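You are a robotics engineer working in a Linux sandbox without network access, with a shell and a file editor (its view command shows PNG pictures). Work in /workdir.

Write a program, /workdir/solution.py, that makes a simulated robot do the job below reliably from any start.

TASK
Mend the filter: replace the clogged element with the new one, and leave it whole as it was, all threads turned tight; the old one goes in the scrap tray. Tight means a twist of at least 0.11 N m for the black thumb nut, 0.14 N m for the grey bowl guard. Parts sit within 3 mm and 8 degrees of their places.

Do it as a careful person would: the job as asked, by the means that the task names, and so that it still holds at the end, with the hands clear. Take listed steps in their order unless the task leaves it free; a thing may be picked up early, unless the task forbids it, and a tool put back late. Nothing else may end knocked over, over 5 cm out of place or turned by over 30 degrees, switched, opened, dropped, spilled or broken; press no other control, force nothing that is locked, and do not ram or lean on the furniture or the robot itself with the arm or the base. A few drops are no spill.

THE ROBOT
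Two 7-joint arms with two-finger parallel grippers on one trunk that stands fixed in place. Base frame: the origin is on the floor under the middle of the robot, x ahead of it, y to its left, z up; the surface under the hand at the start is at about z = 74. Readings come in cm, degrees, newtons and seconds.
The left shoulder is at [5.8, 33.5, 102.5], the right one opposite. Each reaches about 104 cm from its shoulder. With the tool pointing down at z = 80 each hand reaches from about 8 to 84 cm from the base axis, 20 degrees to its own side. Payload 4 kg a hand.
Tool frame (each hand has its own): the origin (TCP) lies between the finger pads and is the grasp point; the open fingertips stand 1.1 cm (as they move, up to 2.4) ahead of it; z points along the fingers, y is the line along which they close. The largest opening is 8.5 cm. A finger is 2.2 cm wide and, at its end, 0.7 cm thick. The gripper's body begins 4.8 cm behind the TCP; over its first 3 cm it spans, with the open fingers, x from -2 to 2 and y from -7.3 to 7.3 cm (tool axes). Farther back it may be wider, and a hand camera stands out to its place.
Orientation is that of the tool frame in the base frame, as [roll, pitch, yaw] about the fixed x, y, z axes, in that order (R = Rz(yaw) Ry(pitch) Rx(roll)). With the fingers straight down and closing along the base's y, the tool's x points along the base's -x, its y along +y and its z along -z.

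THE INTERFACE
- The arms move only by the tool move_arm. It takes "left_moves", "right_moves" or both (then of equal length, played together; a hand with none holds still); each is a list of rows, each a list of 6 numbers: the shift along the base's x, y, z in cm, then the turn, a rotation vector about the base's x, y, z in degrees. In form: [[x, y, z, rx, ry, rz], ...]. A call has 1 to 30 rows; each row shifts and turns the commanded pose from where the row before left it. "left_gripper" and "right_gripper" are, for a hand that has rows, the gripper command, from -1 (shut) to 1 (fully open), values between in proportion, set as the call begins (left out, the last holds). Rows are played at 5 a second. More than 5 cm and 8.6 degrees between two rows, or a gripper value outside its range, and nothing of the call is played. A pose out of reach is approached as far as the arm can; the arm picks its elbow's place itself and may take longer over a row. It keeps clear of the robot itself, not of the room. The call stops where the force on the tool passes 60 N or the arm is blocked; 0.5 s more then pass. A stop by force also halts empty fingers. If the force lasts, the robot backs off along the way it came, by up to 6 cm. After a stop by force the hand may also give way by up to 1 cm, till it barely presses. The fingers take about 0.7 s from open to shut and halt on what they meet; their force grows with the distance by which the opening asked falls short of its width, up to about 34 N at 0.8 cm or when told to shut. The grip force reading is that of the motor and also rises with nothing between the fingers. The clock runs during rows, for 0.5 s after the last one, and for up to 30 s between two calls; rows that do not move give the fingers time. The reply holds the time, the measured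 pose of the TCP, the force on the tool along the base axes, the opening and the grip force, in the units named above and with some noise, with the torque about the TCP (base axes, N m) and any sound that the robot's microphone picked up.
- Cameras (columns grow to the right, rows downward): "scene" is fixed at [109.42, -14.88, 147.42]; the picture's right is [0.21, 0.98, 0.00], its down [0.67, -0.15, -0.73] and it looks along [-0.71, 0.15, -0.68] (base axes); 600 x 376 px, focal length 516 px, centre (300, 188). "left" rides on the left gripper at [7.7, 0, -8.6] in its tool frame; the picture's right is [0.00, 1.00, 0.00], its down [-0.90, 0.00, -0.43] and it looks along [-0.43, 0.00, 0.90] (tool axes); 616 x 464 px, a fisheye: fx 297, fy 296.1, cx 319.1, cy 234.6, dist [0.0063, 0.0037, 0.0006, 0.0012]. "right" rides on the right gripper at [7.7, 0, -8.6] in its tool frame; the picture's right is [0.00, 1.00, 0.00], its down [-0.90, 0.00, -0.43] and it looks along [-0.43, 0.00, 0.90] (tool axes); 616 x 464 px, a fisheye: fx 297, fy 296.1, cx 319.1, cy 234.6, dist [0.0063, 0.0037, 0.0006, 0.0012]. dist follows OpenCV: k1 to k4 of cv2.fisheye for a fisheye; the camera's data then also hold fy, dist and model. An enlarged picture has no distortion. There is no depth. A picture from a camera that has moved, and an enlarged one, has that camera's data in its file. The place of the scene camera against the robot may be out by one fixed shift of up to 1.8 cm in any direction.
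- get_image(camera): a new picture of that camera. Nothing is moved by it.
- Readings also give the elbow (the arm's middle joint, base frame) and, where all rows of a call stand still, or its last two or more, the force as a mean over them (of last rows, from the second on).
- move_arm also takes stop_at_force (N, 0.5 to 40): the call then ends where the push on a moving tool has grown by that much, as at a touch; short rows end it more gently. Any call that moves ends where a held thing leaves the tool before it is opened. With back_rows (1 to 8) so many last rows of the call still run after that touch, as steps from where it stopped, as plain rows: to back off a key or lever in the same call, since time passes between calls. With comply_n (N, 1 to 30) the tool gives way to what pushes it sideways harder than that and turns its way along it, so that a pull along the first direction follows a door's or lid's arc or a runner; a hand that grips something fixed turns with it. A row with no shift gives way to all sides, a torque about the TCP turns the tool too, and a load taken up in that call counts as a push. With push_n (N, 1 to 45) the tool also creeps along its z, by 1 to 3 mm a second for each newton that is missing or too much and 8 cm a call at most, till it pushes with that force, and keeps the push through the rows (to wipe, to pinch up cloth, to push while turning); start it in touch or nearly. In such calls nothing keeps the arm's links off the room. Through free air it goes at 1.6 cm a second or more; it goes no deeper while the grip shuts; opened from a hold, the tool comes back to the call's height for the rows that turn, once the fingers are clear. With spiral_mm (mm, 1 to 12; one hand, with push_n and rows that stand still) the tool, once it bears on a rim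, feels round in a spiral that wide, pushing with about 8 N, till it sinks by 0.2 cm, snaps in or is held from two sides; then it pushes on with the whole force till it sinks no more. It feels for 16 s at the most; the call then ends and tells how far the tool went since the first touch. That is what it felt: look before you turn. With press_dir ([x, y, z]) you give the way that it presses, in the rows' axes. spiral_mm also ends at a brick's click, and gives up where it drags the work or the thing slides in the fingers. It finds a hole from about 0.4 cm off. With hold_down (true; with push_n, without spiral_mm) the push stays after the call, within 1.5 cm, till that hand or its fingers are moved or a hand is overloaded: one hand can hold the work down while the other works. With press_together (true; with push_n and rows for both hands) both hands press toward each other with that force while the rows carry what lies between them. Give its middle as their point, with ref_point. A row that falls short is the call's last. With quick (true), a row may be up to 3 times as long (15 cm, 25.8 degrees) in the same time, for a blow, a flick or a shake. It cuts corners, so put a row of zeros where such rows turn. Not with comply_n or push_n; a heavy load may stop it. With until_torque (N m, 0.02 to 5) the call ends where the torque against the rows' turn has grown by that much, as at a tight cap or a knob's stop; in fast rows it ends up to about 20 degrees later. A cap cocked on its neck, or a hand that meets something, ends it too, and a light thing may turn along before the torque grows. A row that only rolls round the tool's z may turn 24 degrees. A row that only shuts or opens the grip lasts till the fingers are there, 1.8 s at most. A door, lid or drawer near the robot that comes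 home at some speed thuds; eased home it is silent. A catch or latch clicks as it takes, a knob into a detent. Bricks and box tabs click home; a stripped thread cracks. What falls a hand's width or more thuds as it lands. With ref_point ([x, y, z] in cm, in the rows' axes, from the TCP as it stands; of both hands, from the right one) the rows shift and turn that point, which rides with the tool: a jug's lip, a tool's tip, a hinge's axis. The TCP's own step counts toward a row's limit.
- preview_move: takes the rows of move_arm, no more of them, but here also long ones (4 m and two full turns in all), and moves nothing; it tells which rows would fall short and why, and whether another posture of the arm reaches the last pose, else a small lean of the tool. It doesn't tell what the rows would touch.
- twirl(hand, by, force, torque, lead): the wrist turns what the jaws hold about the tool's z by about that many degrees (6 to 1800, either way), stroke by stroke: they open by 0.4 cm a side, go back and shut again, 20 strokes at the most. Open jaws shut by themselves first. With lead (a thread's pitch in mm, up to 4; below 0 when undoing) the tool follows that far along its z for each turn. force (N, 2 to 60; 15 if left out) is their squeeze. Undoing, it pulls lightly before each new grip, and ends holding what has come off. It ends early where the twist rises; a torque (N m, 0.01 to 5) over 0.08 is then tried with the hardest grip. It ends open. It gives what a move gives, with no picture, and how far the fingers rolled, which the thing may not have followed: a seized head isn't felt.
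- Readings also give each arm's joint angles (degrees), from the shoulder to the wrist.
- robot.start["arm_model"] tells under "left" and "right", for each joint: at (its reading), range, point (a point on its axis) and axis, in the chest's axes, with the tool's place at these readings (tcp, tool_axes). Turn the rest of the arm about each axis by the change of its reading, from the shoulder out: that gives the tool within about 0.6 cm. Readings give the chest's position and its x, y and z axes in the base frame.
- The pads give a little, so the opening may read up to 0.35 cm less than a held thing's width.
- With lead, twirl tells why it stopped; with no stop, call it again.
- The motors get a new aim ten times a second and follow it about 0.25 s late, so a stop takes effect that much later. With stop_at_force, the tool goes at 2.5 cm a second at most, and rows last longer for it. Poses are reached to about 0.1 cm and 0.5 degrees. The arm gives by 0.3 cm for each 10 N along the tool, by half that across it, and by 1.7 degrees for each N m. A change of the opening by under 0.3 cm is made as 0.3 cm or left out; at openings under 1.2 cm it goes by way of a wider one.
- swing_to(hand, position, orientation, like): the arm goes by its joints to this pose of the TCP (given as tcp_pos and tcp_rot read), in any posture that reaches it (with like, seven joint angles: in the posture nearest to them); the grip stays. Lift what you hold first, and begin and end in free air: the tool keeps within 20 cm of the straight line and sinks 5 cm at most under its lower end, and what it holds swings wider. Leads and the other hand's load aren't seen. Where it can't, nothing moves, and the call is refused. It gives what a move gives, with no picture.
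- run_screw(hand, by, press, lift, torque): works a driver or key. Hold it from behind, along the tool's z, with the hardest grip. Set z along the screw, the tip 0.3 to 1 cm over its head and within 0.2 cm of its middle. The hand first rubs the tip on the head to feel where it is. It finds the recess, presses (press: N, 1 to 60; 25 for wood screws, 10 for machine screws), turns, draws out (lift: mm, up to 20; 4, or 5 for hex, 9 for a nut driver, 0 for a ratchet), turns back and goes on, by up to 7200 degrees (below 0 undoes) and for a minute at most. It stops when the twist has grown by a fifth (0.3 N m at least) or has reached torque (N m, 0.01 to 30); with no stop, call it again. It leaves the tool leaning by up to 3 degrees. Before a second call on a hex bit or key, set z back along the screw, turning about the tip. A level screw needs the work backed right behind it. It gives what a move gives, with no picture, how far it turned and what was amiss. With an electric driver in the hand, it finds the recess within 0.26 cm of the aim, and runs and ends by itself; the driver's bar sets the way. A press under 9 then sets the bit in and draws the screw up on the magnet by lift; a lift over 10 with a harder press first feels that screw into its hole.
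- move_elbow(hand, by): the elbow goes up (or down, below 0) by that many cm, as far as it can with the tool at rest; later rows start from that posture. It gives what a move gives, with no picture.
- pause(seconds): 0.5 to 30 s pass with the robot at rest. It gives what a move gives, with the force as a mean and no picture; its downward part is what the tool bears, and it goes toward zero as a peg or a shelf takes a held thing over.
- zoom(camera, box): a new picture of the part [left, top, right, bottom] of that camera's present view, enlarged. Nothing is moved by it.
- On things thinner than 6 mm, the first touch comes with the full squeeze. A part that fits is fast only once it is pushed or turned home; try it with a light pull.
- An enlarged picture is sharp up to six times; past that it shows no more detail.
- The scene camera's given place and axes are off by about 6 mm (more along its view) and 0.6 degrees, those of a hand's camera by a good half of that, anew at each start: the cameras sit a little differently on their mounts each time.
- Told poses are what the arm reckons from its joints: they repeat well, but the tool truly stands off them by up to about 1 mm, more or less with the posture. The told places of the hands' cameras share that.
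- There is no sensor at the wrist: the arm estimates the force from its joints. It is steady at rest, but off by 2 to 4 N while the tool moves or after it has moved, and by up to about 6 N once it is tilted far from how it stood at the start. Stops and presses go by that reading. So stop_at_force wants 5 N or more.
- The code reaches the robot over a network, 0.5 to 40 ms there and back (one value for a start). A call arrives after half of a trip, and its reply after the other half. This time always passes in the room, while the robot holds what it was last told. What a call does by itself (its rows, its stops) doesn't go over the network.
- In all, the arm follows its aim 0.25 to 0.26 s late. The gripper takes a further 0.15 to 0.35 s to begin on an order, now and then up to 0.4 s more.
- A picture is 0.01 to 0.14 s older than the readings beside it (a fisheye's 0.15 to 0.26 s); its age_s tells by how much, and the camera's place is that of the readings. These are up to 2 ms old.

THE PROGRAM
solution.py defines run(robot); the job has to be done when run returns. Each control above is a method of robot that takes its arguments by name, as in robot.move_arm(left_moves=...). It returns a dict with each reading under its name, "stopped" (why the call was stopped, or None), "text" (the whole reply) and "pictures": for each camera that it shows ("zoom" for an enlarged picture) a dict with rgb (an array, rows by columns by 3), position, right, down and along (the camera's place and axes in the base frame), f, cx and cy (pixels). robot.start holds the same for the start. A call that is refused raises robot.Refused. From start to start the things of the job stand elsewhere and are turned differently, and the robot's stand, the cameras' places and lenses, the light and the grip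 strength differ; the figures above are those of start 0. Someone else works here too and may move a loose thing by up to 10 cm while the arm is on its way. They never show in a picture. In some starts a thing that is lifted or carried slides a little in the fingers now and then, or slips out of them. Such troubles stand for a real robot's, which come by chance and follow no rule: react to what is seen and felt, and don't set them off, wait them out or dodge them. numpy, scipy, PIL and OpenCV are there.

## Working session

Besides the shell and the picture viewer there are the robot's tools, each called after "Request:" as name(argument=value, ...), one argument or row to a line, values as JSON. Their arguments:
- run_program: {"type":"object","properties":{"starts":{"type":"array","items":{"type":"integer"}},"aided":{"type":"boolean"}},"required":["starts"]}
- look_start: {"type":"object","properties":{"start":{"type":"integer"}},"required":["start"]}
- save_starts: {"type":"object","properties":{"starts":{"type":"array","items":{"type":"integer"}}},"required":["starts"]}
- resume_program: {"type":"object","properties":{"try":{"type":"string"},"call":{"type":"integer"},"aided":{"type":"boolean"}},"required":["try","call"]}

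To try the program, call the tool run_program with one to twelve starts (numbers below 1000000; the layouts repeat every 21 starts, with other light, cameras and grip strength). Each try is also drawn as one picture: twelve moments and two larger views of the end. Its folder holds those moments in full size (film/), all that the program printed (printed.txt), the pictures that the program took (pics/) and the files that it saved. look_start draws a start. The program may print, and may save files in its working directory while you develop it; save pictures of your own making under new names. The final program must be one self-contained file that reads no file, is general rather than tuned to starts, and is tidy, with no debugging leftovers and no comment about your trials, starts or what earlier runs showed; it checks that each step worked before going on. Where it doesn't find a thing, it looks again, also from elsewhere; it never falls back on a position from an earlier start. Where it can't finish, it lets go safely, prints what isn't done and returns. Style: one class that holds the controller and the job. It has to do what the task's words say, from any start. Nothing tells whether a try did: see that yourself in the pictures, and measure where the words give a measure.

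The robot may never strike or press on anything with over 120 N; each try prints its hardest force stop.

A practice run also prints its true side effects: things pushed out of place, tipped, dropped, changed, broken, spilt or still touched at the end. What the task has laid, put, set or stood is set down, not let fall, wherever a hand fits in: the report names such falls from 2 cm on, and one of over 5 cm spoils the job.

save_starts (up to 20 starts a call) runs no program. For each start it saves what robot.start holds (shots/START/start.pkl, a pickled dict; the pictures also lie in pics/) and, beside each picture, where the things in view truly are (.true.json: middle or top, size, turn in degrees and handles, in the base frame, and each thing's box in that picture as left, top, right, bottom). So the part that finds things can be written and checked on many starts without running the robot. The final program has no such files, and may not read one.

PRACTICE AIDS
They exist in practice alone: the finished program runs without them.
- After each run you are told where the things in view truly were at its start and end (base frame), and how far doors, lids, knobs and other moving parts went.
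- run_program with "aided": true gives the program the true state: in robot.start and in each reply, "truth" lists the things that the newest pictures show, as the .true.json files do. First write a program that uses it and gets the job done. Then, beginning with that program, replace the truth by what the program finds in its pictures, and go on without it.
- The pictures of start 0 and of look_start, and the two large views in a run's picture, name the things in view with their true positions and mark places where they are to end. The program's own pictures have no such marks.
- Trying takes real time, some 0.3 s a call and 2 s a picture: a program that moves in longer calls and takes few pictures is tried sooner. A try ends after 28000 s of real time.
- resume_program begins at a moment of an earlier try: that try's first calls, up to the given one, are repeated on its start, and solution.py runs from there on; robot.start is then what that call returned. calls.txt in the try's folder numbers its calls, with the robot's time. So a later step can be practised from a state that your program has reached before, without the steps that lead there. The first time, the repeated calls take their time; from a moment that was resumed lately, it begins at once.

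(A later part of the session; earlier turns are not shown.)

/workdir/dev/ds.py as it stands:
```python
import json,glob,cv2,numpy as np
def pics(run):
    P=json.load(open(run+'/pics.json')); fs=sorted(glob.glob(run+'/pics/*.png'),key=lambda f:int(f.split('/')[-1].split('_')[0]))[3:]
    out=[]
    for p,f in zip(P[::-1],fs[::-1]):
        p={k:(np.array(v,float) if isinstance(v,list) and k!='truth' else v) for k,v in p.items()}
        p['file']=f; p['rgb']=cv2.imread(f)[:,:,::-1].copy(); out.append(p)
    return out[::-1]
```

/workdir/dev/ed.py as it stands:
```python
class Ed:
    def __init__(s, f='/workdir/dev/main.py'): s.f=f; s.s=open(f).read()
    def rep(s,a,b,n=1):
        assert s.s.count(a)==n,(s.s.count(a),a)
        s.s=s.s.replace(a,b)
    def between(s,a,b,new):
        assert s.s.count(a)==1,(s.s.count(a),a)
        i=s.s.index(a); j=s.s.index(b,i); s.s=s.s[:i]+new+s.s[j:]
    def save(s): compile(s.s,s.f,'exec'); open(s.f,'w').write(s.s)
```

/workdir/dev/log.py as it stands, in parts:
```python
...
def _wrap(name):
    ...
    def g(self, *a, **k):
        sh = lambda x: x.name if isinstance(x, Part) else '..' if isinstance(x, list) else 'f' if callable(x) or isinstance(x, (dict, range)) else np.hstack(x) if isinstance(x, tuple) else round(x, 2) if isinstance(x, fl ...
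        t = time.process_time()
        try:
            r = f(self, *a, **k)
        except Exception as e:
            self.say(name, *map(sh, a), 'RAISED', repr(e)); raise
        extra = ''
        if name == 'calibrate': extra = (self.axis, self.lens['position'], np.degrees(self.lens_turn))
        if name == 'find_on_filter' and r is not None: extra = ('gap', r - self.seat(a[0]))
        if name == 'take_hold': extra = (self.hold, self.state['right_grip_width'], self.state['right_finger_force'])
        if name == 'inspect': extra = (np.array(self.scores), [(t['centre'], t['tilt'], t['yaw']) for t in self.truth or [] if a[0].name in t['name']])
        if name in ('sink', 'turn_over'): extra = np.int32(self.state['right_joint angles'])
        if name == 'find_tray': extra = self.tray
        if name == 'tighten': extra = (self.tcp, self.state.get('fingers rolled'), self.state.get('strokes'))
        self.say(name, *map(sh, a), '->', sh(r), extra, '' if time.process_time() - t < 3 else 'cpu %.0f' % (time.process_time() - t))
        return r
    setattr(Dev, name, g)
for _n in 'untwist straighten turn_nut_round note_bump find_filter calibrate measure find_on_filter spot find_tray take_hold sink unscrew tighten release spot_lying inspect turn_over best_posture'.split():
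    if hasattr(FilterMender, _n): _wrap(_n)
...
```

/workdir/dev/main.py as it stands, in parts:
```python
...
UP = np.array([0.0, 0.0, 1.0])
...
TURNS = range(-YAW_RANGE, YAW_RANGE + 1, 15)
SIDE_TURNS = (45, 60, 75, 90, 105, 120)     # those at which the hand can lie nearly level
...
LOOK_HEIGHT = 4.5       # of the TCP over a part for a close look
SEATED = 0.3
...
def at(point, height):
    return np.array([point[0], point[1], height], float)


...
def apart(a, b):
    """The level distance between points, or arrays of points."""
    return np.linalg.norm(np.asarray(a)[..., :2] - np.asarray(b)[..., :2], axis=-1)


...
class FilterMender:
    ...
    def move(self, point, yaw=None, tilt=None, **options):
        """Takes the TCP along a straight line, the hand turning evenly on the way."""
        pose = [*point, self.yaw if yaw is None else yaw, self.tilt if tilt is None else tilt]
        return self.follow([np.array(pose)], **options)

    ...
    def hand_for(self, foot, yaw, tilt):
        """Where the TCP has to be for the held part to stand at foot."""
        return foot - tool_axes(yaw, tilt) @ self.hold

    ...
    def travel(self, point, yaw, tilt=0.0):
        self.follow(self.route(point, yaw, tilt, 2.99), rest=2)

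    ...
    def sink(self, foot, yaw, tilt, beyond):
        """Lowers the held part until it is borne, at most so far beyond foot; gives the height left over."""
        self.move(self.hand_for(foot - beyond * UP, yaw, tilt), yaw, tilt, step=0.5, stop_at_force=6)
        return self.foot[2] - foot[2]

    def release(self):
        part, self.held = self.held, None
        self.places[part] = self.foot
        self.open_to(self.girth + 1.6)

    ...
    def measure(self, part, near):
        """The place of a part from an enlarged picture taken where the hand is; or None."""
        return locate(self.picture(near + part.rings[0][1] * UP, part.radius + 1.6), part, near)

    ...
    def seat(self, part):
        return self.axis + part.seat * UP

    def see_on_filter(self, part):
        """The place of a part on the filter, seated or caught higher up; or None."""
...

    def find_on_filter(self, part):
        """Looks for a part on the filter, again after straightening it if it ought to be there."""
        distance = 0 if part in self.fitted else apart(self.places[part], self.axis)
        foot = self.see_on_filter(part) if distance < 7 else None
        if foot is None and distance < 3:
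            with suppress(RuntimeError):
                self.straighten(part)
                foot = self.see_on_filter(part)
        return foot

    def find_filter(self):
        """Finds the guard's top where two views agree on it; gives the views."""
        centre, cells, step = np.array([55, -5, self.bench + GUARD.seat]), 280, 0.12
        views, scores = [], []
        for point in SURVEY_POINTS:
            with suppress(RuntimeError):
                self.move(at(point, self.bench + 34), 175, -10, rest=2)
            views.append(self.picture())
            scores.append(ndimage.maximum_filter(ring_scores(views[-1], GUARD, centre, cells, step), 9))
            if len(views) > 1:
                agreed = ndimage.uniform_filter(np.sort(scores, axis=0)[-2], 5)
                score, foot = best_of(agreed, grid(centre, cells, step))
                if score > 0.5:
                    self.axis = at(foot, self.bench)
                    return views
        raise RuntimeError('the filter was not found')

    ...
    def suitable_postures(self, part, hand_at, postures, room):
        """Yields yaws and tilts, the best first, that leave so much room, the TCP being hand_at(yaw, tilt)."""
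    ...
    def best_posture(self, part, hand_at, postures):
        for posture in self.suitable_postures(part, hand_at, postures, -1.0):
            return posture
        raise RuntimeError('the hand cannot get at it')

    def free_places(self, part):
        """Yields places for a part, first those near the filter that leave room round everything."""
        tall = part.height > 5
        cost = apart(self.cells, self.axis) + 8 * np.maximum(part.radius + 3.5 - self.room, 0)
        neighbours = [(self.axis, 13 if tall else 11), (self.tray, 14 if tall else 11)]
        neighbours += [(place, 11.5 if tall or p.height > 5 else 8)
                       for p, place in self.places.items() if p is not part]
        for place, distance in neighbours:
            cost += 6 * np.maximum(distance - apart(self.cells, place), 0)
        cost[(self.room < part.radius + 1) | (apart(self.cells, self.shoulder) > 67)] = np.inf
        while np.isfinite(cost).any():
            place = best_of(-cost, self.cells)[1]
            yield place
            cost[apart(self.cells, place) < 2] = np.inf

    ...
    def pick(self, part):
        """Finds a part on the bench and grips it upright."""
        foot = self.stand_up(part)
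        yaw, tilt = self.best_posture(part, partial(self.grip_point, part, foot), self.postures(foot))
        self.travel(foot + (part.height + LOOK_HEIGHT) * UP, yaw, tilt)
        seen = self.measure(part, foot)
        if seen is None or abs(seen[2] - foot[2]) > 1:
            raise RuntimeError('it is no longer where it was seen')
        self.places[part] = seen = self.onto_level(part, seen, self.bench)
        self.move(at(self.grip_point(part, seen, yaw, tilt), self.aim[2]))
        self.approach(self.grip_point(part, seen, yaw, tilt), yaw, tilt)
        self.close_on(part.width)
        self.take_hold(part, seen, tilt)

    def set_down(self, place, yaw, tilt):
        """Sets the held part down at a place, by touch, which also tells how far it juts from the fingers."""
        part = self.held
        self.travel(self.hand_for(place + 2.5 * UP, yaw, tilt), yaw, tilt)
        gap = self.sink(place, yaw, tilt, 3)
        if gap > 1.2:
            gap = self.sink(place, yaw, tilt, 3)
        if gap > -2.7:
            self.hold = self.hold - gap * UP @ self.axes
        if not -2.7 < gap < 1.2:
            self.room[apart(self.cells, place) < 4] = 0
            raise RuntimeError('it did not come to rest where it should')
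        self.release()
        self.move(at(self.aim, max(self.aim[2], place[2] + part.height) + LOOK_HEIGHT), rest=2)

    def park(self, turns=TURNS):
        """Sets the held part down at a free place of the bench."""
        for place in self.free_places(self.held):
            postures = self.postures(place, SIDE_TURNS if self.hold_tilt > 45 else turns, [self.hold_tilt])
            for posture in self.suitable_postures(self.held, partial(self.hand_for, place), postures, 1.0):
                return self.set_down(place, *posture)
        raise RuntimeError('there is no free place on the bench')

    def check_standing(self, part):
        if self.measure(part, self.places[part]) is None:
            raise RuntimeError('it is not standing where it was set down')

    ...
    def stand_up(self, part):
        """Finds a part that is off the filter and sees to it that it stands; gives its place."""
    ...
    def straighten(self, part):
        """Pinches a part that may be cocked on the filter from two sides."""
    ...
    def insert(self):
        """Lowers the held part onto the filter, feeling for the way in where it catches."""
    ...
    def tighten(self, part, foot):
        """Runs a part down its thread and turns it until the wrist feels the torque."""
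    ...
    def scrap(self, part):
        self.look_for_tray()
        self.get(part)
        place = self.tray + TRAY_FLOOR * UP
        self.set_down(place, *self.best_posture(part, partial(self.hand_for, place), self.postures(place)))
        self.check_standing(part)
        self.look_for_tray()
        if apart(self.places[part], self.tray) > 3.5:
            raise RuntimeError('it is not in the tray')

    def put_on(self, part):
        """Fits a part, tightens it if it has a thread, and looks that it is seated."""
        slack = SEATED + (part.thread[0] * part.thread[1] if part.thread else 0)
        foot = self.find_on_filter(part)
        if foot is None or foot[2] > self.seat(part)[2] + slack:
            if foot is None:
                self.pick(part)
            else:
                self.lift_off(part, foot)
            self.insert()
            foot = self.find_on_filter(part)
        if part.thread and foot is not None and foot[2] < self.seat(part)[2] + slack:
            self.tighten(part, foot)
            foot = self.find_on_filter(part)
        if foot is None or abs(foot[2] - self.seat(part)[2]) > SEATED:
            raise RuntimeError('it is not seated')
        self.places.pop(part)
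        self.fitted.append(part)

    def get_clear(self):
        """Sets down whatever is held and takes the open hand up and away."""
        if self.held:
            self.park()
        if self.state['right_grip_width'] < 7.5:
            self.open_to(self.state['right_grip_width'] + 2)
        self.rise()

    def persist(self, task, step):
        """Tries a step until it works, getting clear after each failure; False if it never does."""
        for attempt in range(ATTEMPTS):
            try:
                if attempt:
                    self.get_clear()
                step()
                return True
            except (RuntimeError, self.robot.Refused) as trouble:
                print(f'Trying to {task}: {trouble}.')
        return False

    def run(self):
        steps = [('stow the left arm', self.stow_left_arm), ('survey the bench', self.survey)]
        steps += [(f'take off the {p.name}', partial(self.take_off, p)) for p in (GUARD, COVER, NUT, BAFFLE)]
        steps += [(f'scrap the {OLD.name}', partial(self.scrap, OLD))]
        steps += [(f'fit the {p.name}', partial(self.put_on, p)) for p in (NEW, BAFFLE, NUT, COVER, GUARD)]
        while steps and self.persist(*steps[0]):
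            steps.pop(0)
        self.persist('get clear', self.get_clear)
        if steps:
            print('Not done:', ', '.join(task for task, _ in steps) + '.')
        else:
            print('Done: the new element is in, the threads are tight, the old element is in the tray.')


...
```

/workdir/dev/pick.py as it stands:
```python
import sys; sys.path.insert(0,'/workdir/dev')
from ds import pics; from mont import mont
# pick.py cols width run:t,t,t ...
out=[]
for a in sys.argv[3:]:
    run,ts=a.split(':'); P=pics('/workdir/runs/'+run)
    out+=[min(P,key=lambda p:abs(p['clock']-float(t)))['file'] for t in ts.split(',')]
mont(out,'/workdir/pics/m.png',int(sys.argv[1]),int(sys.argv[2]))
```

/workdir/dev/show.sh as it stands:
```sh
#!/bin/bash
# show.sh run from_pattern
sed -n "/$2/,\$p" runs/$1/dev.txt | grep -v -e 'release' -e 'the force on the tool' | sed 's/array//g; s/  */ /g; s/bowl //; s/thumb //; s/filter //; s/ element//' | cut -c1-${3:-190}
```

View /workdir/pics/m.png

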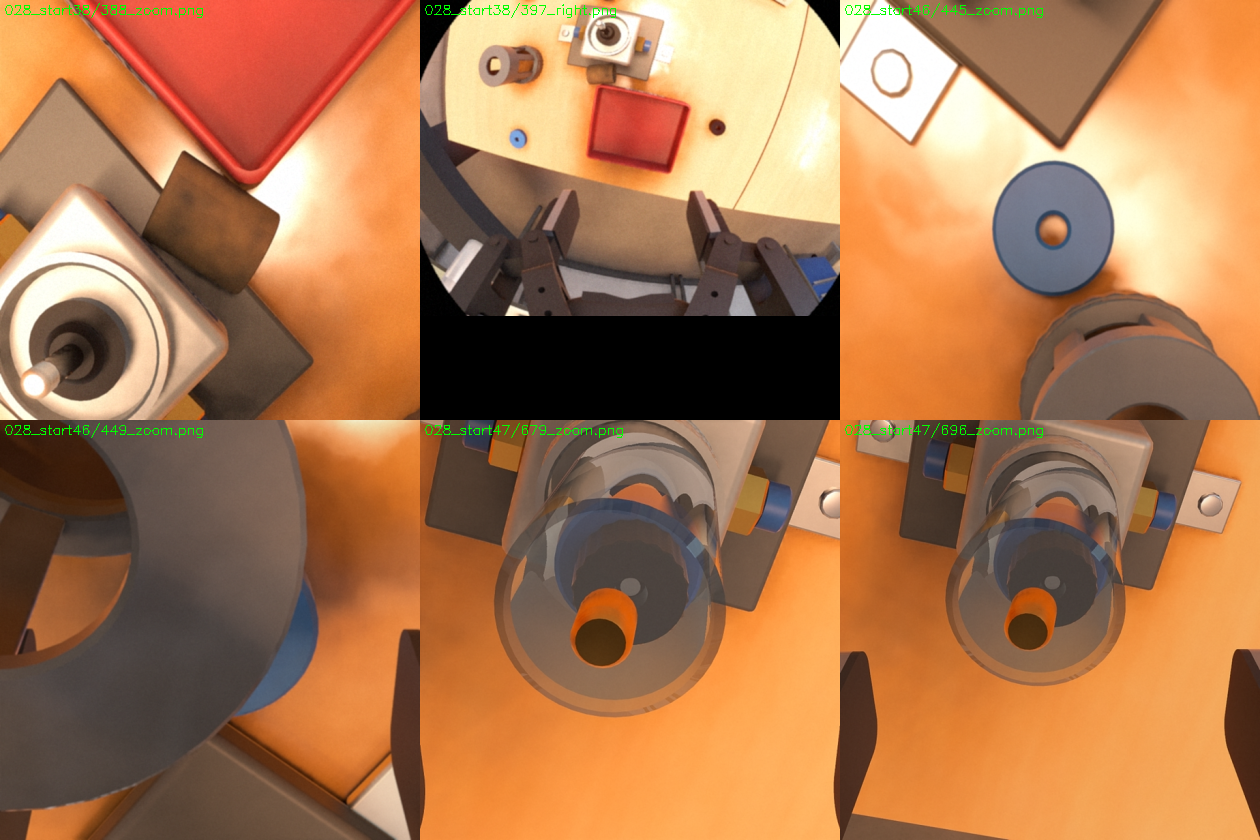

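```bash
cd /workdir && python3 - <<'E'
import sys; sys.path.insert(0,'dev')
from ed import Ed
e=Ed()
e.between('    def find_on_filter(self, part):','    def find_filter(self):','''    def find_on_filter(self, part):
        """The place of a part on the filter, or None; one that may have fallen there is straightened first."""
        if part not in self.fitted and apart(self.places[part], self.axis) > 7:
            return None
        foot = self.see_on_filter(part)
        if foot is None or part not in self.fitted and foot[2] < self.seat(part)[2] + 1.5:
            with suppress(RuntimeError):
                self.straighten(part)
            foot = self.see_on_filter(part)
        return foot

''')
e.rep('''            self.insert()
            foot = self.find_on_filter(part)''','''            self.insert()
            foot = self.see_on_filter(part)''')
e.rep('''            self.tighten(part, foot)
            foot = self.find_on_filter(part)
        if foot is None or abs(foot[2] - self.seat(part)[2]) > SEATED:''','''            self.tighten(part, foot)
            foot = self.see_on_filter(part)
        if foot is None or foot[2] > self.seat(part)[2] + SEATED or apart(foot, self.axis) > 0.4:''')
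e.rep('''        if foot is None or foot[2] > self.seat(part)[2] + slack:
            if foot is None:''','''        if foot is None or not part.thread or foot[2] > self.seat(part)[2] + slack:
            if foot is None:''')
e.rep('''        self.travel(foot + (part.height + LOOK_HEIGHT) * UP, yaw, tilt)
        seen = self.measure(part, foot)
        if seen is None or abs(seen[2] - foot[2]) > 1:
            raise RuntimeError('it is no longer where it was seen')
''','''        above = foot + (part.height + LOOK_HEIGHT) * UP
        self.travel(above, yaw, tilt)
        seen = self.measure(part, foot)
        if seen is None or abs(seen[2] - foot[2]) > 1:
            seen = self.stand_up(part)      # it has been moved, or is hidden from this side
            if apart(seen, foot) > 0.5:
                raise RuntimeError('it is no longer where it was seen')
            self.travel(above, yaw, tilt)
''')
e.between('    def set_down(self, place, yaw, tilt):','    def check_standing(','''    def set_down(self, place, yaw, tilt):
        """Sets the held part down by touch; False if it stays in hand as it was not borne where expected."""
        part = self.held
        self.travel(self.hand_for(place + 2.5 * UP, yaw, tilt), yaw, tilt)
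        gap = self.sink(place, yaw, tilt, 3)
        if gap > 1.2:
            gap = self.sink(place, yaw, tilt, 3)
        if gap > -2.7:
            self.hold = self.hold - gap * UP @ self.axes    # it may have slid in the fingers
        if not -2.7 < gap < 1.2:
            self.room[apart(self.cells, place) < 4] = 0
            return False
        self.release()
        self.move(at(self.aim, max(self.aim[2], place[2] + part.height) + LOOK_HEIGHT), rest=2)
        return True

    def park(self, turns=TURNS):
        """Sets the held part down at a free place of the bench."""
        for place in self.free_places(self.held):
            postures = self.postures(place, SIDE_TURNS if self.hold_tilt > 45 else turns, [self.hold_tilt])
            posture = next(self.suitable_postures(self.held, partial(self.hand_for, place), postures, 1.0), None)
            if posture and self.set_down(place, *posture):
                return
        raise RuntimeError('there is no free place on the bench')

''')
e.rep("cost[apart(self.cells, place) < 2] = np.inf","cost[(apart(self.cells, place) < 2) | (self.room == 0)] = np.inf")
e.rep('''        self.set_down(place, *self.best_posture(part, partial(self.hand_for, place), self.postures(place)))
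''','''        if not self.set_down(place, *self.best_posture(part, partial(self.hand_for, place), self.postures(place))):
            raise RuntimeError('it does not come to rest in the tray')
''')
e.rep('''    def persist(self, task, step):''','''    def withdraw(self):
        self.get_clear()
        self.move(self.aim + at(self.shoulder - self.aim, 0) * 0.15 + 12 * UP)

    def persist(self, task, step):''')
e.rep("self.persist('get clear', self.get_clear)","self.persist('withdraw', self.withdraw)")
e.save()
e=Ed('/workdir/dev/log.py')
e.rep("name == 'find_on_filter'","name == 'see_on_filter'")
e.rep("measure find_on_filter","measure see_on_filter")
e.save()
E
cat dev/main.py dev/log.py dev/x3.py > solution.py
```

```text
(no output)
```

Request:
run_program(
  starts=[46,47,51,52,53,54,55,56,57,58,59,60],
  aided=true,
)

```text
start 46: the program ran to its end; ended at 811 s after 541 calls; force stops 0; side effects: none; picture: runs/029_start46/film.png
truly, at the start (base frame, cm): new element middle [64.2, -13.4, 75.6], turned -10.0 degrees; clear filter cover middle [58.7, -0.7, 83.0], turned -45.0 degrees; grey bowl guard middle [58.7, -0.7, 82.7], turned -45.0 degrees; clogged element middle [58.7, -0.7, 81.4], turned -45.0 degrees; scrap tray top [46.0, 16.3, 74.4], turned -45.0 degrees; scrap tray middle [46.0, 16.3, 75.4], turned -45.0 degrees; leaflet middle [72.9, 16.1, 87.3], turned -47.0 degrees
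truly, at the end (base frame, cm): new element middle [64.2, -13.4, 75.6], turned -10.0 degrees; blue baffle middle [60.2, -19.8, 74.4], turned -72.0 degrees; clear filter cover middle [51.7, -11.8, 78.4], turned -43.0 degrees; black thumb nut middle [55.4, 9.6, 74.6], turned -14.0 degrees; grey bowl guard middle [45.7, -0.8, 77.9], turned -141.0 degrees; clogged element middle [68.2, -20.7, 75.6], turned 174.0 degrees; scrap tray top [45.9, 16.3, 74.4], turned -45.0 degrees; scrap tray middle [45.9, 16.3, 75.4], turned -45.0 degrees; leaflet middle [72.9, 16.1, 87.3], turned -47.0 degrees
277 Trying to scrap the clogged element: dropped on purpose.
438 Trying to scrap the clogged element: it was not found.
514 Trying to scrap the clogged element: the hand cannot get at it.
553 Trying to scrap the clogged element: the hand cannot get at it.
592 Trying to scrap the clogged element: the hand cannot get at it.
628 Trying to scrap the clogged element: the hand cannot get at it.
668 Trying to scrap the clogged element: the hand cannot get at it.
714 Trying to scrap the clogged element: the fingers met something.
761 Trying to scrap the clogged element: the fingers met something.
806 Trying to scrap the clogged element: the fingers met something.
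811 Not done: scrap the clogged element, fit the new element, fit the baffle, fit the thumb nut, fit the filter cover, fit the bowl guard.

start 47: the program ran to its end; ended at 305 s after 205 calls; force stops 0; side effects: none; picture: runs/029_start47/film.png
truly, at the start (base frame, cm): new element middle [65.5, -23.0, 75.6], turned -77.0 degrees; clear filter cover middle [65.8, -7.8, 83.0], turned -45.0 degrees; grey bowl guard middle [65.8, -7.8, 82.7], turned -45.0 degrees; clogged element middle [65.8, -7.8, 81.4], turned -45.0 degrees; scrap tray top [53.0, 9.2, 74.4], turned -45.0 degrees; scrap tray middle [53.0, 9.2, 75.4], turned -45.0 degrees
truly, at the end (base frame, cm): new element middle [65.5, -23.0, 75.6], turned -77.0 degrees; blue baffle middle [58.0, -20.2, 75.5], turned -7.0 degrees; clear filter cover middle [54.8, -18.8, 78.4], turned -41.0 degrees; black thumb nut middle [61.8, 2.8, 74.6], turned -127.0 degrees; grey bowl guard middle [52.8, -7.8, 77.9], turned -26.0 degrees; clogged element middle [65.8, -7.8, 81.4], turned -45.0 degrees; scrap tray top [53.0, 9.2, 74.4], turned -45.0 degrees
256 Trying to take off the baffle: dropped on purpose.
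269 Trying to take off the baffle: the hand cannot get at it.
273 Trying to take off the baffle: the hand cannot get at it.
277 Trying to take off the baffle: the hand cannot get at it.
281 Trying to take off the baffle: the hand cannot get at it.
285 Trying to take off the baffle: the hand cannot get at it.
289 Trying to take off the baffle: the hand cannot get at it.
293 Trying to take off the baffle: the hand cannot get at it.
297 Trying to take off the baffle: the hand cannot get at it.
302 Trying to take off the baffle: the hand cannot get at it.
305 Not done: take off the baffle, scrap the clogged element, fit the new element, fit the baffle, fit the thumb nut, fit the filter cover, fit the bowl guard.

start 51: the program ran to its end; ended at 757 s after 475 calls; force stops 0; side effects: none; picture: runs/029_start51/film.png
truly, at the start (base frame, cm): new element middle [65.4, -7.2, 75.6], turned -145.0 degrees; clear filter cover middle [62.0, 1.0, 83.0], turned 0.0 degrees; black thumb nut middle [62.0, 1.0, 84.5], turned 0.0 degrees; grey bowl guard middle [62.0, 1.0, 82.7], turned 0.0 degrees; clogged element middle [62.0, 1.0, 81.4], turned 0.0 degrees; scrap tray top [41.0, 4.0, 74.4], turned 0.0 degrees; leaflet middle [59.1, 21.2, 87.3], turned 0.0 degrees; scrap tray middle [41.0, 4.0, 75.4], turned 0.0 degrees; black transformer middle [59.7, 55.1, 85.6], turned 90.0 degrees
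truly, at the end (base frame, cm): new element middle [62.1, 1.0, 81.4], turned -145.0 degrees; clear filter cover middle [62.0, 1.0, 83.0], turned -1.0 degrees; black thumb nut middle [62.0, 1.0, 84.5], turned 37.0 degrees; grey bowl guard middle [62.0, 1.0, 82.7], turned 67.0 degrees; clogged element middle [40.7, 3.9, 76.0], turned -14.0 degrees; scrap tray top [41.0, 4.0, 74.4], turned 0.0 degrees; scrap tray middle [41.0, 4.0, 75.4], turned 0.0 degrees; leaflet middle [59.1, 21.2, 87.3], turned 0.0 degrees
225 Trying to take off the thumb nut: dropped on purpose.
285 Trying to scrap the clogged element: dropped on purpose.
543 Trying to fit the filter cover: dropped on purpose.
592 Trying to fit the bowl guard: dropped on purpose.
757 Done: the new element is in, the threads are tight, the old element is in the tray.

start 52: the program ran to its end; ended at 1474 s after 829 calls; force stops 0; side effects: none; picture: runs/029_start52/film.png
truly, at the start (base frame, cm): new element middle [61.5, 2.4, 75.6], turned 45.0 degrees; clear filter cover middle [57.0, -4.0, 83.0], turned 0.0 degrees; grey bowl guard middle [57.0, -4.0, 82.7], turned 0.0 degrees; clogged element middle [57.0, -4.0, 81.4], turned 0.0 degrees; scrap tray top [36.0, -1.0, 74.4], turned 0.0 degrees; leaflet middle [54.4, 20.0, 87.3], turned -2.0 degrees; scrap tray middle [36.0, -1.0, 75.4], turned 0.0 degrees; black transformer middle [54.7, 50.1, 85.6], turned 90.0 degrees
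truly, at the end (base frame, cm): new element middle [57.0, -4.0, 81.4], turned 45.0 degrees; blue baffle middle [57.0, -3.9, 83.4], turned -135.0 degrees; clear filter cover middle [57.0, -3.9, 83.0], turned -4.0 degrees; black thumb nut middle [57.0, -4.0, 84.5], turned -14.0 degrees; grey bowl guard middle [43.9, -7.7, 76.6], turned -178.0 degrees; clogged element middle [36.8, -1.5, 76.0], turned -18.0 degrees; scrap tray top [36.1, -1.2, 74.4], turned -6.0 degrees; scrap tray middle [36.1, -1.2, 75.4], turned -6.0 degrees; leaflet middle [54.4, 20.0, 87.3], turned -2.0 degrees
109 Trying to take off the filter cover: dropped on purpose.
260 Trying to take off the thumb nut: dropped on purpose.
399 Trying to fit the baffle: dropped on purpose.
446 Trying to fit the thumb nut: dropped on purpose.
644 Trying to fit the thumb nut: it does not get tight, as when it is upside down.
838 Trying to fit the bowl guard: it slipped out of the fingers.
876 Trying to fit the bowl guard: it is not between the fingers.
1014 Trying to fit the bowl guard: it was not found.
1036 Trying to fit the bowl guard: it is not between the fingers.
1165 Trying to fit the bowl guard: it was not found.
1188 Trying to fit the bowl guard: it is not between the fingers.
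1298 Trying to fit the bowl guard: it was not found.
1320 Trying to fit the bowl guard: it is not between the fingers.
1447 Trying to fit the bowl guard: it was not found.
1469 Trying to fit the bowl guard: it is not between the fingers.
1474 Not done: fit the bowl guard.

start 53: the program ran to its end; ended at 900 s after 582 calls; force stops 0; side effects: none; picture: runs/029_start53/film.png
truly, at the start (base frame, cm): new element middle [68.5, -13.3, 75.6], turned -72.0 degrees; clear filter cover middle [62.2, -4.3, 83.0], turned -45.0 degrees; grey bowl guard middle [62.2, -4.3, 82.7], turned -45.0 degrees; clogged element middle [62.2, -4.3, 81.4], turned -45.0 degrees; scrap tray top [49.5, 12.7, 74.4], turned -45.0 degrees; scrap tray middle [49.5, 12.7, 75.4], turned -45.0 degrees
truly, at the end (base frame, cm): new element middle [62.2, -4.3, 81.4], turned -67.0 degrees; clear filter cover middle [62.3, -4.3, 83.0], turned -47.0 degrees; black thumb nut middle [62.2, -4.3, 84.5], turned -36.0 degrees; grey bowl guard middle [62.2, -4.3, 82.7], turned -22.0 degrees; clogged element middle [49.3, 12.8, 76.0], turned -56.0 degrees; scrap tray top [49.5, 12.7, 74.4], turned -45.0 degrees; scrap tray middle [49.5, 12.7, 75.4], turned -45.0 degrees; leaflet middle [74.3, 15.5, 87.3], turned -49.0 degrees
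97 Trying to take off the filter cover: dropped on purpose.
246 Trying to take off the thumb nut: dropped on purpose.
306 Trying to scrap the clogged element: dropped on purpose.
473 Trying to fit the baffle: dropped on purpose.
550 Trying to fit the thumb nut: dropped on purpose.
733 Trying to fit the filter cover: dropped on purpose.
805 Trying to fit the bowl guard: dropped on purpose.
900 Done: the new element is in, the threads are tight, the old element is in the tray.

start 54: the program ran to its end; ended at 892 s after 504 calls; force stops 0; side effects: none; picture: runs/029_start54/film.png
truly, at the start (base frame, cm): new element middle [51.1, -3.8, 75.6], turned -9.0 degrees; clear filter cover middle [62.2, 2.8, 83.0], turned -45.0 degrees; grey bowl guard middle [62.2, 2.8, 82.7], turned -45.0 degrees; clogged element middle [62.2, 2.8, 81.4], turned -45.0 degrees; scrap tray top [49.5, 19.8, 74.4], turned -45.0 degrees; scrap tray middle [49.5, 19.8, 75.4], turned -45.0 degrees; leaflet middle [73.9, 21.2, 87.3], turned -40.0 degrees
truly, at the end (base frame, cm): new element middle [62.2, 2.9, 81.4], turned -12.0 degrees; clear filter cover middle [62.2, 2.9, 83.0], turned -43.0 degrees; black thumb nut middle [62.2, 2.8, 84.5], turned -114.0 degrees; grey bowl guard middle [62.2, 2.8, 82.7], turned -34.0 degrees; clogged element middle [49.4, 20.0, 76.0], turned -6.0 degrees; scrap tray top [49.5, 19.8, 74.4], turned -45.0 degrees; scrap tray middle [49.5, 19.8, 75.4], turned -45.0 degrees; leaflet middle [73.9, 21.2, 87.3], turned -40.0 degrees
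338 Trying to fit the thumb nut: dropped on purpose.
554 Trying to fit the thumb nut: it does not get tight, as when it is upside down.
740 Trying to fit the filter cover: dropped on purpose.
797 Trying to fit the bowl guard: dropped on purpose.
892 Done: the new element is in, the threads are tight, the old element is in the tray.

start 55: the program ran to its end; ended at 832 s after 529 calls; force stops 0; side effects: none; picture: runs/029_start55/film.png
truly, at the start (base frame, cm): new element middle [76.4, -21.2, 75.6], turned 169.0 degrees; blue baffle middle [65.8, -7.8, 83.4], turned -45.0 degrees; clear filter cover middle [65.8, -7.8, 83.0], turned -45.0 degrees; grey bowl guard middle [65.8, -7.8, 82.7], turned -45.0 degrees; clogged element middle [65.8, -7.8, 81.4], turned -45.0 degrees; scrap tray top [53.0, 9.2, 74.4], turned -45.0 degrees; scrap tray middle [53.0, 9.2, 75.4], turned -45.0 degrees
truly, at the end (base frame, cm): new element middle [65.7, -7.8, 81.4], turned 169.0 degrees; blue baffle middle [65.8, -7.8, 83.4], turned -37.0 degrees; clear filter cover middle [65.7, -7.8, 83.0], turned -43.0 degrees; black thumb nut middle [65.8, -7.8, 84.5], turned -19.0 degrees; grey bowl guard middle [65.8, -7.8, 82.7], turned -23.0 degrees; clogged element middle [53.1, 9.1, 76.0], turned -57.0 degrees; scrap tray top [53.0, 9.2, 74.4], turned -45.0 degrees; leaflet middle [81.4, 4.2, 87.3], turned -46.0 degrees; scrap tray middle [53.0, 9.2, 75.4], turned -45.0 degrees
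16 Trying to survey the bench: the filter was not found.
30 Trying to survey the bench: the filter was not found.
44 Trying to survey the bench: the filter was not found.
58 Trying to survey the bench: the filter was not found.
72 Trying to survey the bench: the filter was not found.
85 Trying to survey the bench: the filter was not found.
99 Trying to survey the bench: the filter was not found.
200 Trying to take off the filter cover: dropped on purpose.
387 Trying to scrap the clogged element: dropped on purpose.
468 Trying to fit the baffle: dropped on purpose.
519 Trying to fit the thumb nut: dropped on purpose.
736 Trying to fit the bowl guard: dropped on purpose.
832 Done: the new element is in, the threads are tight, the old element is in the tray.

start 56: the program ran to its end; ended at 788 s after 489 calls; force stops 0; side effects: none; picture: runs/029_start56/film.png
truly, at the start (base frame, cm): new element middle [78.0, -13.7, 75.6], turned -35.0 degrees; clear filter cover middle [65.8, -0.7, 83.0], turned -45.0 degrees; grey bowl guard middle [65.8, -0.7, 82.7], turned -45.0 degrees; clogged element middle [65.8, -0.7, 81.4], turned -45.0 degrees; scrap tray top [53.0, 16.3, 74.4], turned -45.0 degrees; scrap tray middle [53.0, 16.3, 75.4], turned -45.0 degrees
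truly, at the end (base frame, cm): new element middle [65.8, -0.7, 81.4], turned -34.0 degrees; clear filter cover middle [65.7, -0.7, 83.0], turned -49.0 degrees; black thumb nut middle [65.8, -0.7, 84.5], turned -64.0 degrees; grey bowl guard middle [65.8, -0.7, 82.7], turned 64.0 degrees; clogged element middle [53.0, 16.2, 76.0], turned -76.0 degrees; scrap tray top [53.0, 16.3, 74.4], turned -45.0 degrees; scrap tray middle [53.0, 16.3, 75.4], turned -45.0 degrees; leaflet middle [83.6, 14.2, 87.3], turned -50.0 degrees
316 Trying to fit the baffle: dropped on purpose.
363 Trying to fit the thumb nut: dropped on purpose.
557 Trying to fit the filter cover: dropped on purpose.
620 Trying to fit the bowl guard: dropped on purpose.
788 Done: the new element is in, the threads are tight, the old element is in the tray.

start 57: the program ran to its end; ended at 1308 s after 750 calls; force stops 0; side effects: none; picture: runs/029_start57/film.png
truly, at the start (base frame, cm): new element middle [72.4, -5.7, 75.6], turned -169.0 degrees; blue baffle middle [62.2, 2.8, 83.4], turned -45.0 degrees; clear filter cover middle [62.2, 2.8, 83.0], turned -45.0 degrees; grey bowl guard middle [62.2, 2.8, 82.7], turned -45.0 degrees; clogged element middle [62.2, 2.8, 81.4], turned -45.0 degrees; scrap tray top [49.5, 19.8, 74.4], turned -45.0 degrees; scrap tray middle [49.5, 19.8, 75.4], turned -45.0 degrees; leaflet middle [80.4, 17.1, 87.3], turned -44.0 degrees
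truly, at the end (base frame, cm): 
92 Trying to take off the filter cover: dropped on purpose.
257 Trying to take off the filter cover: it was not found.
424 Trying to take off the thumb nut: dropped on purpose.
496 Trying to scrap the clogged element: dropped on purpose.
870 Trying to fit the thumb nut: it does not get tight, as when it is upside down.
1050 Trying to fit the filter cover: dropped on purpose.
1210 Trying to fit the bowl guard: dropped on purpose.
1308 Done: the new element is in, the threads are tight, the old element is in the tray.

start 58: the program ran to its end; ended at 959 s after 619 calls; force stops 0; side effects: none; picture: runs/029_start58/film.png
truly, at the start (base frame, cm): new element middle [67.6, -24.4, 75.6], turned 178.0 degrees; clear filter cover middle [65.8, -7.8, 83.0], turned -45.0 degrees; grey bowl guard middle [65.8, -7.8, 82.7], turned -45.0 degrees; clogged element middle [65.8, -7.8, 81.4], turned -45.0 degrees; scrap tray top [53.0, 9.2, 74.4], turned -45.0 degrees; scrap tray middle [53.0, 9.2, 75.4], turned -45.0 degrees
truly, at the end (base frame, cm): new element middle [65.8, -7.7, 81.4], turned 174.0 degrees; blue baffle middle [65.8, -7.9, 83.4], turned 28.0 degrees; clear filter cover middle [65.8, -7.8, 83.0], turned 142.0 degrees; black thumb nut middle [65.8, -7.8, 84.5], turned -67.0 degrees; grey bowl guard middle [65.8, -7.8, 82.7], turned 130.0 degrees; clogged element middle [53.1, 9.2, 76.0], turned -7.0 degrees; scrap tray top [53.0, 9.2, 74.4], turned -45.0 degrees; scrap tray middle [53.0, 9.2, 75.4], turned -45.0 degrees; leaflet middle [78.3, 12.4, 87.3], turned -40.0 degrees
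117 Trying to take off the filter cover: dropped on purpose.
354 Trying to take off the thumb nut: dropped on purpose.
418 Trying to scrap the clogged element: dropped on purpose.
465 Trying to fit the new element: dropped on purpose.
510 Trying to fit the baffle: dropped on purpose.
588 Trying to fit the thumb nut: dropped on purpose.
799 Trying to fit the bowl guard: dropped on purpose.
959 Done: the new element is in, the threads are tight, the old element is in the tray.

start 59: the program ran to its end; ended at 660 s after 411 calls; force stops 0; side effects: none; picture: runs/029_start59/film.png
truly, at the start (base frame, cm): new element middle [68.7, -8.4, 75.6], turned 23.0 degrees; clear filter cover middle [65.8, -14.8, 83.0], turned -45.0 degrees; grey bowl guard middle [65.8, -14.8, 82.7], turned -45.0 degrees; clogged element middle [65.8, -14.8, 81.4], turned -45.0 degrees; scrap tray top [62.3, -26.4, 74.4], turned 137.0 degrees; scrap tray middle [62.3, -26.4, 75.4], turned 137.0 degrees
truly, at the end (base frame, cm): new element middle [65.8, -14.9, 81.4], turned 23.0 degrees; blue baffle middle [65.7, -14.9, 83.4], turned -42.0 degrees; clear filter cover middle [65.8, -14.9, 83.0], turned -53.0 degrees; black thumb nut middle [65.8, -14.8, 84.5], turned 21.0 degrees; grey bowl guard middle [65.8, -14.8, 82.7], turned -27.0 degrees; clogged element middle [62.2, -26.4, 76.0], turned -103.0 degrees; scrap tray top [62.3, -26.4, 74.4], turned 137.0 degrees; scrap tray middle [62.3, -26.4, 75.4], turned 137.0 degrees; leaflet middle [82.4, 1.0, 87.3], turned -41.0 degrees
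253 Trying to take off the baffle: dropped on purpose.
369 Trying to fit the thumb nut: dropped on purpose.
660 Done: the new element is in, the threads are tight, the old element is in the tray.

start 60: the program ran to its end; ended at 830 s after 507 calls; force stops 0; side effects: filter guard on the floor; picture: runs/029_start60/film.png
truly, at the start (base frame, cm): new element middle [69.9, -14.3, 75.6], turned 30.0 degrees; clear filter cover middle [58.7, -0.7, 83.0], turned -45.0 degrees; grey bowl guard middle [58.7, -0.7, 82.7], turned -45.0 degrees; clogged element middle [58.7, -0.7, 81.4], turned -45.0 degrees; scrap tray top [46.0, 16.3, 74.4], turned -45.0 degrees; scrap tray middle [46.0, 16.3, 75.4], turned -45.0 degrees; leaflet middle [71.0, 16.7, 87.3], turned -46.0 degrees
truly, at the end (base frame, cm): new element middle [58.7, -0.8, 81.4], turned 30.0 degrees; blue baffle middle [58.6, -0.8, 83.4], turned -56.0 degrees; clear filter cover middle [58.6, -0.8, 83.0], turned -46.0 degrees; black thumb nut middle [58.7, -0.7, 84.5], turned -34.0 degrees; grey bowl guard middle [42.7, -46.5, 2.6], turned -50.0 degrees; clogged element middle [45.8, 16.4, 76.0], turned -76.0 degrees; scrap tray top [45.9, 16.3, 74.4], turned -45.0 degrees; scrap tray middle [45.9, 16.3, 75.4], turned -45.0 degrees; leaflet middle [71.0, 16.7, 87.3], turned -46.0 degrees
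235 Trying to take off the thumb nut: dropped on purpose.
298 Trying to scrap the clogged element: dropped on purpose.
585 Trying to fit the bowl guard: dropped on purpose.
702 Trying to fit the bowl guard: it was not found.
827 Trying to fit the bowl guard: it was not found.
829 Trying to fit the bowl guard: lost.
829 Trying to fit the bowl guard: lost.
829 Trying to fit the bowl guard: lost.
829 Trying to fit the bowl guard: lost.
829 Trying to fit the bowl guard: lost.
829 Trying to fit the bowl guard: lost.
829 Trying to fit the bowl guard: lost.
830 Not done: fit the bowl guard.
```

```bash
cd /workdir; dev/show.sh 029_start52 "slipped" 190 | grep -v -e 'spot' -e cannot -e measure -e 'inspect.*None'| head -14; echo;  dev/show.sh 029_start47 "DROP" 190 | head -12; echo; dev/show.sh 029_start46 "DROP" 190 | grep -v -e 'spot' -e cannot -e measure -e 'inspect.*None' -e see_on -e find_tray | head -24; python3 dev/pick.py 3 420 029_start55:4.5,6.5,8.5 029_start47:269 029_start46:514 029_start52:860
```

```text
 837.6 ## Trying to fit the guard: it slipped out of the fingers.
 856.6 inspect guard [43.18 -7.72 76.84] -> [42.84 -7.38 76.84 0.1 0.99 0. ] (([0.87, 0. ]), [([42.9, -7.5, 76.6], 93, -173.0)]) 
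 856.6 best_posture guard f .. -> [ 84. -30.] 
 876.0 note_bump -> None 
 876.0 turn_over guard [42.84 -7.38 76.84] [0.1 0.99 0. ] RAISED RuntimeError('it is not between the fingers')
 876.0 ## Trying to fit the guard: it is not between the fingers.
1013.6 ## Trying to fit the guard: it was not found.
1019.7 inspect guard [42.84 -7.38 74.04] -> [43.21 -7.42 76.84 0.1 0.99 0. ] (([0.84, 0. ]), [([43.2, -7.4, 76.6], 93, -173.0)]) 
1019.7 best_posture guard f .. -> [ 84. -30.] 
1036.4 note_bump -> None 
1036.4 turn_over guard [43.21 -7.42 76.84] [0.1 0.99 0. ] RAISED RuntimeError('it is not between the fingers')
1036.4 ## Trying to fit the guard: it is not between the fingers.
1165.2 ## Trying to fit the guard: it was not found.
1170.5 inspect guard [43.21 -7.42 74.04] -> [43.36 -7.46 76.84 0.1 0.99 0. ] (([0.82, 0. ]), [([43.4, -7.4, 76.6], 93, -176.0)]) 

 255.3 !!! DROP baffle [ 3.31 -7.09 8.12]
 256.4 ## Trying to take off the baffle: dropped on purpose.
 263.1 inspect baffle [ 69.1 -14.83 74.01] -> None (([-0., 0.]), []) 
 265.5 spot baffle .. [ 69.05 -14.75 93. ] -> None 
 265.5 spot_lying baffle f [ 69.05 -14.75 93. ] -> [ 58.1 -20.3 75.56] 
 269.0 inspect baffle [ 58.1 -20.3 75.56] -> [ 57.95 -20.26 75.56 -0.14 -0.99 0. ] (([0.85, 0. ]), [([58.0, -20.2, 75.5], 90, -7.0)]) 
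 269.0 best_posture baffle f .. RAISED RuntimeError('the hand cannot get at it')
 269.0 turn_over baffle [ 57.95 -20.26 75.56] [-0.14 -0.99 0. ] RAISED RuntimeError('the hand cannot get at it')
 269.0 ## Trying to take off the baffle: the hand cannot get at it.
 273.1 inspect baffle [ 57.95 -20.26 74.01] -> [ 57.95 -20.3 75.56 0.14 0.99 0. ] (([0.87, 0. ]), [([58.0, -20.2, 75.5], 90, -7.0)]) 
 273.1 best_posture baffle f .. RAISED RuntimeError('the hand cannot get at it')
 273.1 turn_over baffle [ 57.95 -20.3 75.56] [0.14 0.99 0. ] RAISED RuntimeError('the hand cannot get at it')

 275.9 !!! DROP clogged [-5.64 7.45 5.65]
 277.1 ## Trying to scrap the clogged: dropped on purpose.
 297.2 inspect clogged [51.76 11.76 75.29] -> [51.76 11.72 75.29 0.68 0.73 0. ] (([0.97, 0. ]), [([51.8, 11.7, 75.2], 90, 137.0)]) 
 297.2 best_posture clogged f .. -> [137. 14.] 
 306.6 take_hold clogged [51.76 11.72 74.04] 14 -> None (([-0.28, -0. , 2.8 ]), 3.21, 23.8) 
 314.2 sink [ 70.68 -17.2 74.04] 119.06 14 3 -> -0.04 [ -5 78 -56 38 41 81 95] 
 316.6 turn_over clogged [51.76 11.72 75.29] [0.68 0.73 0. ] -> None [ -4 74 -56 35 40 85 95] 
 321.0 inspect clogged [ 70.75 -17.17 74.04] -> [ 70.75 -17.21 75.29 -0.87 -0.48 0. ] (([0.98, 0. ]), [([70.7, -17.2, 75.2], 90, 119.0)]) 
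 321.0 best_posture clogged f .. -> [29. 0.] 
 332.7 take_hold clogged [ 70.75 -17.21 74.04] 0 -> None (([ 0.11, -0. , 2.6 ]), 2.43, 24.0) 
 338.7 sink [ 68.18 -20.7 74.04] 101.56 0 3 -> 0.0 [ -7 69 -50 60 50 69 64] 
 341.1 turn_over clogged [ 70.75 -17.21 75.29] [-0.87 -0.48 0. ] -> None [ -7 65 -51 57 47 74 66] 
 344.6 inspect clogged [ 68.19 -20.74 74.04] -> [ 68.19 -20.78 75.29 -0.21 0.98 0. ] (([0.97, 0. ]), [([68.2, -20.8, 75.3], 90, -169.0)]) 
 344.6 best_posture clogged f .. -> [102. -30.] 
 355.6 take_hold clogged [ 68.52 -22.34 75.29] 60 -> None (([-1.81, 0. , 2.87]), 2.43, 23.8) 
 364.2 sink [ 68.18 -20.7 74.04] 101.56 60 3 -> -0.09 [-25 95 -73 31 19 88 104] 
 366.6 turn_over clogged [ 68.19 -20.78 75.29] [-0.21 0.98 0. ] -> None [-26 91 -73 34 17 88 101] 
 438.0 ## Trying to scrap the clogged: it was not found.
 512.1 inspect clogged [58.27 -4.75 75.29] -> [59.92 -5.35 75.29 -0.69 -0.72 0. ] (([0.77, 0. ]), [([68.2, -20.7, 75.6], 180, 174.0)]) 
 514.3 inspect clogged [59.92 -5.35 75.29] -> [59.96 -5.38 75.29 0.68 0.73 0. ] (([0.76, 0. ]), [([68.2, -20.7, 75.6], 180, 174.0)]) 
 546.8 straighten clogged -> None 
 552.9 inspect clogged [59.96 -5.38 74.04] -> [59.96 -5.3 75.29 0.69 0.72 0. ] (([0.77, 0. ]), [([68.2, -20.7, 75.6], 180, 174.0)]) 
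 586.0 straighten clogged -> None 
 592.0 inspect clogged [59.96 -5.3 74.04] -> [60. -5.29 75.29 0.69 0.72 0. ] (([0.77, 0. ]), [([68.2, -20.7, 75.6], 180, 174.0)]) 
```

View /workdir/pics/m.png

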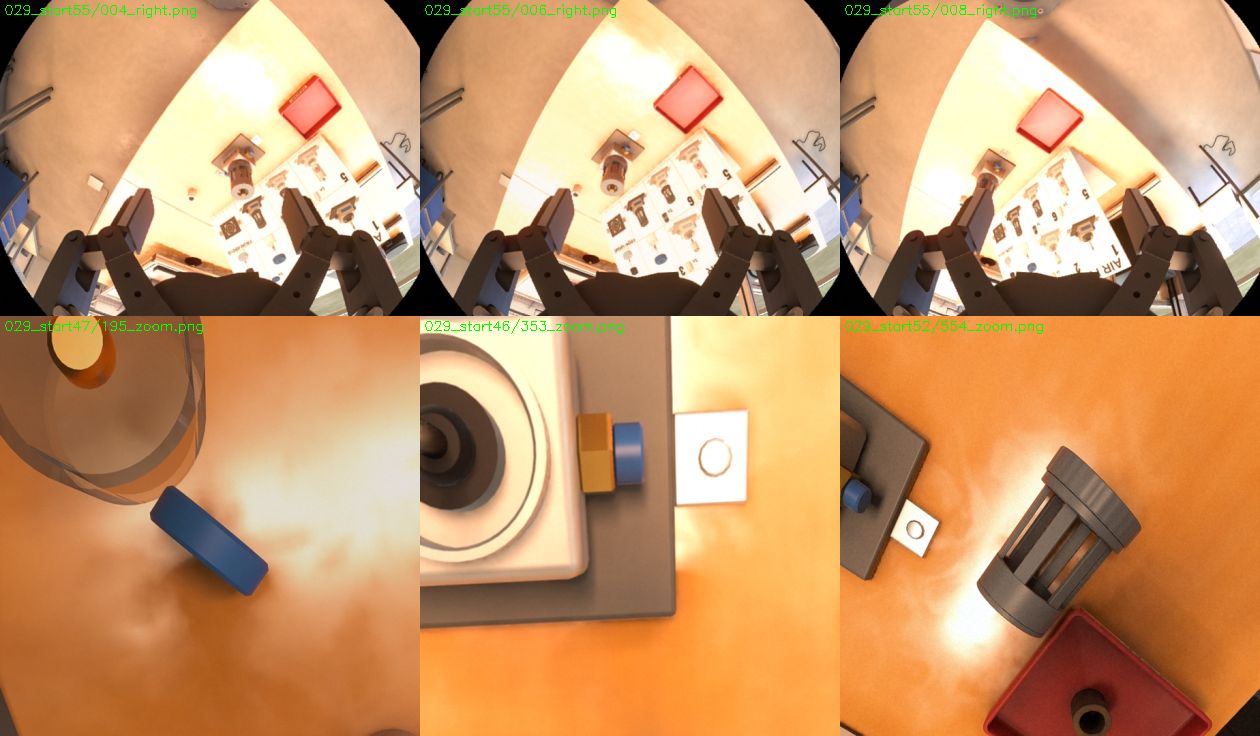

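```bash
cd /workdir && cat dev/ds.py; cat dev/t14.py; dev/show.sh 029_start46 " 366.6 turn_over" 190 | head -8; python3 dev/pick.py 3 420 029_start46:370.5,374 029_start55:122,200,360,420
```

```text
import json,glob,cv2,numpy as np
def pics(run):
    P=json.load(open(run+'/pics.json')); fs=sorted(glob.glob(run+'/pics/*.png'),key=lambda f:int(f.split('/')[-1].split('_')[0]))[3:]
    out=[]
    for p,f in zip(P[::-1],fs[::-1]):
        p={k:(np.array(v,float) if isinstance(v,list) and k!='truth' else v) for k,v in p.items()}
        p['file']=f; p['rgb']=cv2.imread(f)[:,:,::-1].copy(); out.append(p)
    return out[::-1]
from mock import *
import main, collections
NAMES={'bowl guard':GUARD,'filter cover':COVER,'thumb nut':NUT,'baffle':BAFFLE,'new element':NEW,'clogged':OLD}
def items(runs):
    for run in runs:
        try: P=pics(run)
        except Exception: continue
        for p in P:
            for t in p.get('truth') or []:
                for n,part in NAMES.items():
                    if n in t['name'] and 'centre' in t and 74<t['centre'][2]<74.9+max(part.height/2,part.radius):
                        c=np.array(t['centre']); u,v=project(p,c); H,W=p['rgb'].shape[:2]
                        if 0.15*W<u<0.85*W and 0.1*H<v<(0.55 if p.get('model')=='fisheye' else 0.85)*H and apart(c,p['tcp'])<18: yield run,p,part,t,c
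if __name__=='__main__':
  T=collections.defaultdict(list); cnt=collections.Counter()
  for run,p,part,t,c in items(sorted(glob.glob('runs/02[02]_*'))):
    lying=60<t['tilt']<120; fish=p.get('model')=='fisheye'; key=(part.name,'lie' if lying else 'stand','fish' if fish else 'zoom')
    cnt[run,key]+=1
    if cnt[run,key]>6: continue
    if lying:
        col=sample(p,grid(c,3,min(part.radius,part.height/2)/6)).mean((0,1)); sc=0
    else:
        foot=c-part.height/2*UP; free=part._replace(red=(0,256),blue=(0,9))
        sc,foot=best_of(ring_scores(p,free,foot,5,0.12 if fish else 0.06),grid(foot,5,0.12 if fish else 0.06))
        g=grid(foot+part.rings[0][1]*UP,25,0.1); d=apart(g,foot); col=sample(p,g)[(d>part.face[0])&(d<part.face[1])].mean(0)
        if sc<0.6: continue
    T[key].append((col[0],col[2]/(col[0]+1),col[1]/(col[0]+1),sc))
  for k in sorted(T):
    a=np.array(T[k]); q=lambda i,f:' '.join(f%v for v in np.percentile(a[:,i],[0,5,50,95,100]))
    print('%-16s %-5s %s %3d'%(*k,len(a)),'| red',q(0,'%3d'),'| b/r',q(1,'%.2f'),'| g/r',q(2,'%.2f'),'| sc',q(3,'%.2f'))
 366.6 turn_over clogged [ 68.19 -20.78 75.29] [-0.21 0.98 0. ] -> None [-26 91 -73 34 17 88 101] 
 371.7 inspect clogged [ 68.2 -20.69 74.04] -> None (([0.36, 0. ]), [([68.2, -20.7, 75.6], 180, 174.0)]) 
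 374.0 spot clogged .. [ 68.18 -20.7 93.04] -> [ 68.18 -20.7 74.04] 
 376.4 inspect clogged [ 68.18 -20.7 74.04] -> None (([0.37, 0. ]), [([68.2, -20.7, 75.6], 180, 174.0)]) 
 376.4 spot_lying clogged f [ 68.18 -20.7 93.04] -> None 
 376.4 spot clogged .. [ 68.18 -20.7 93.04] -> None 
 376.4 spot_lying clogged f [ 68.18 -20.7 93.04] -> None 
 386.1 spot clogged .. [ 68.23 -20.77 92.88] -> None 
```

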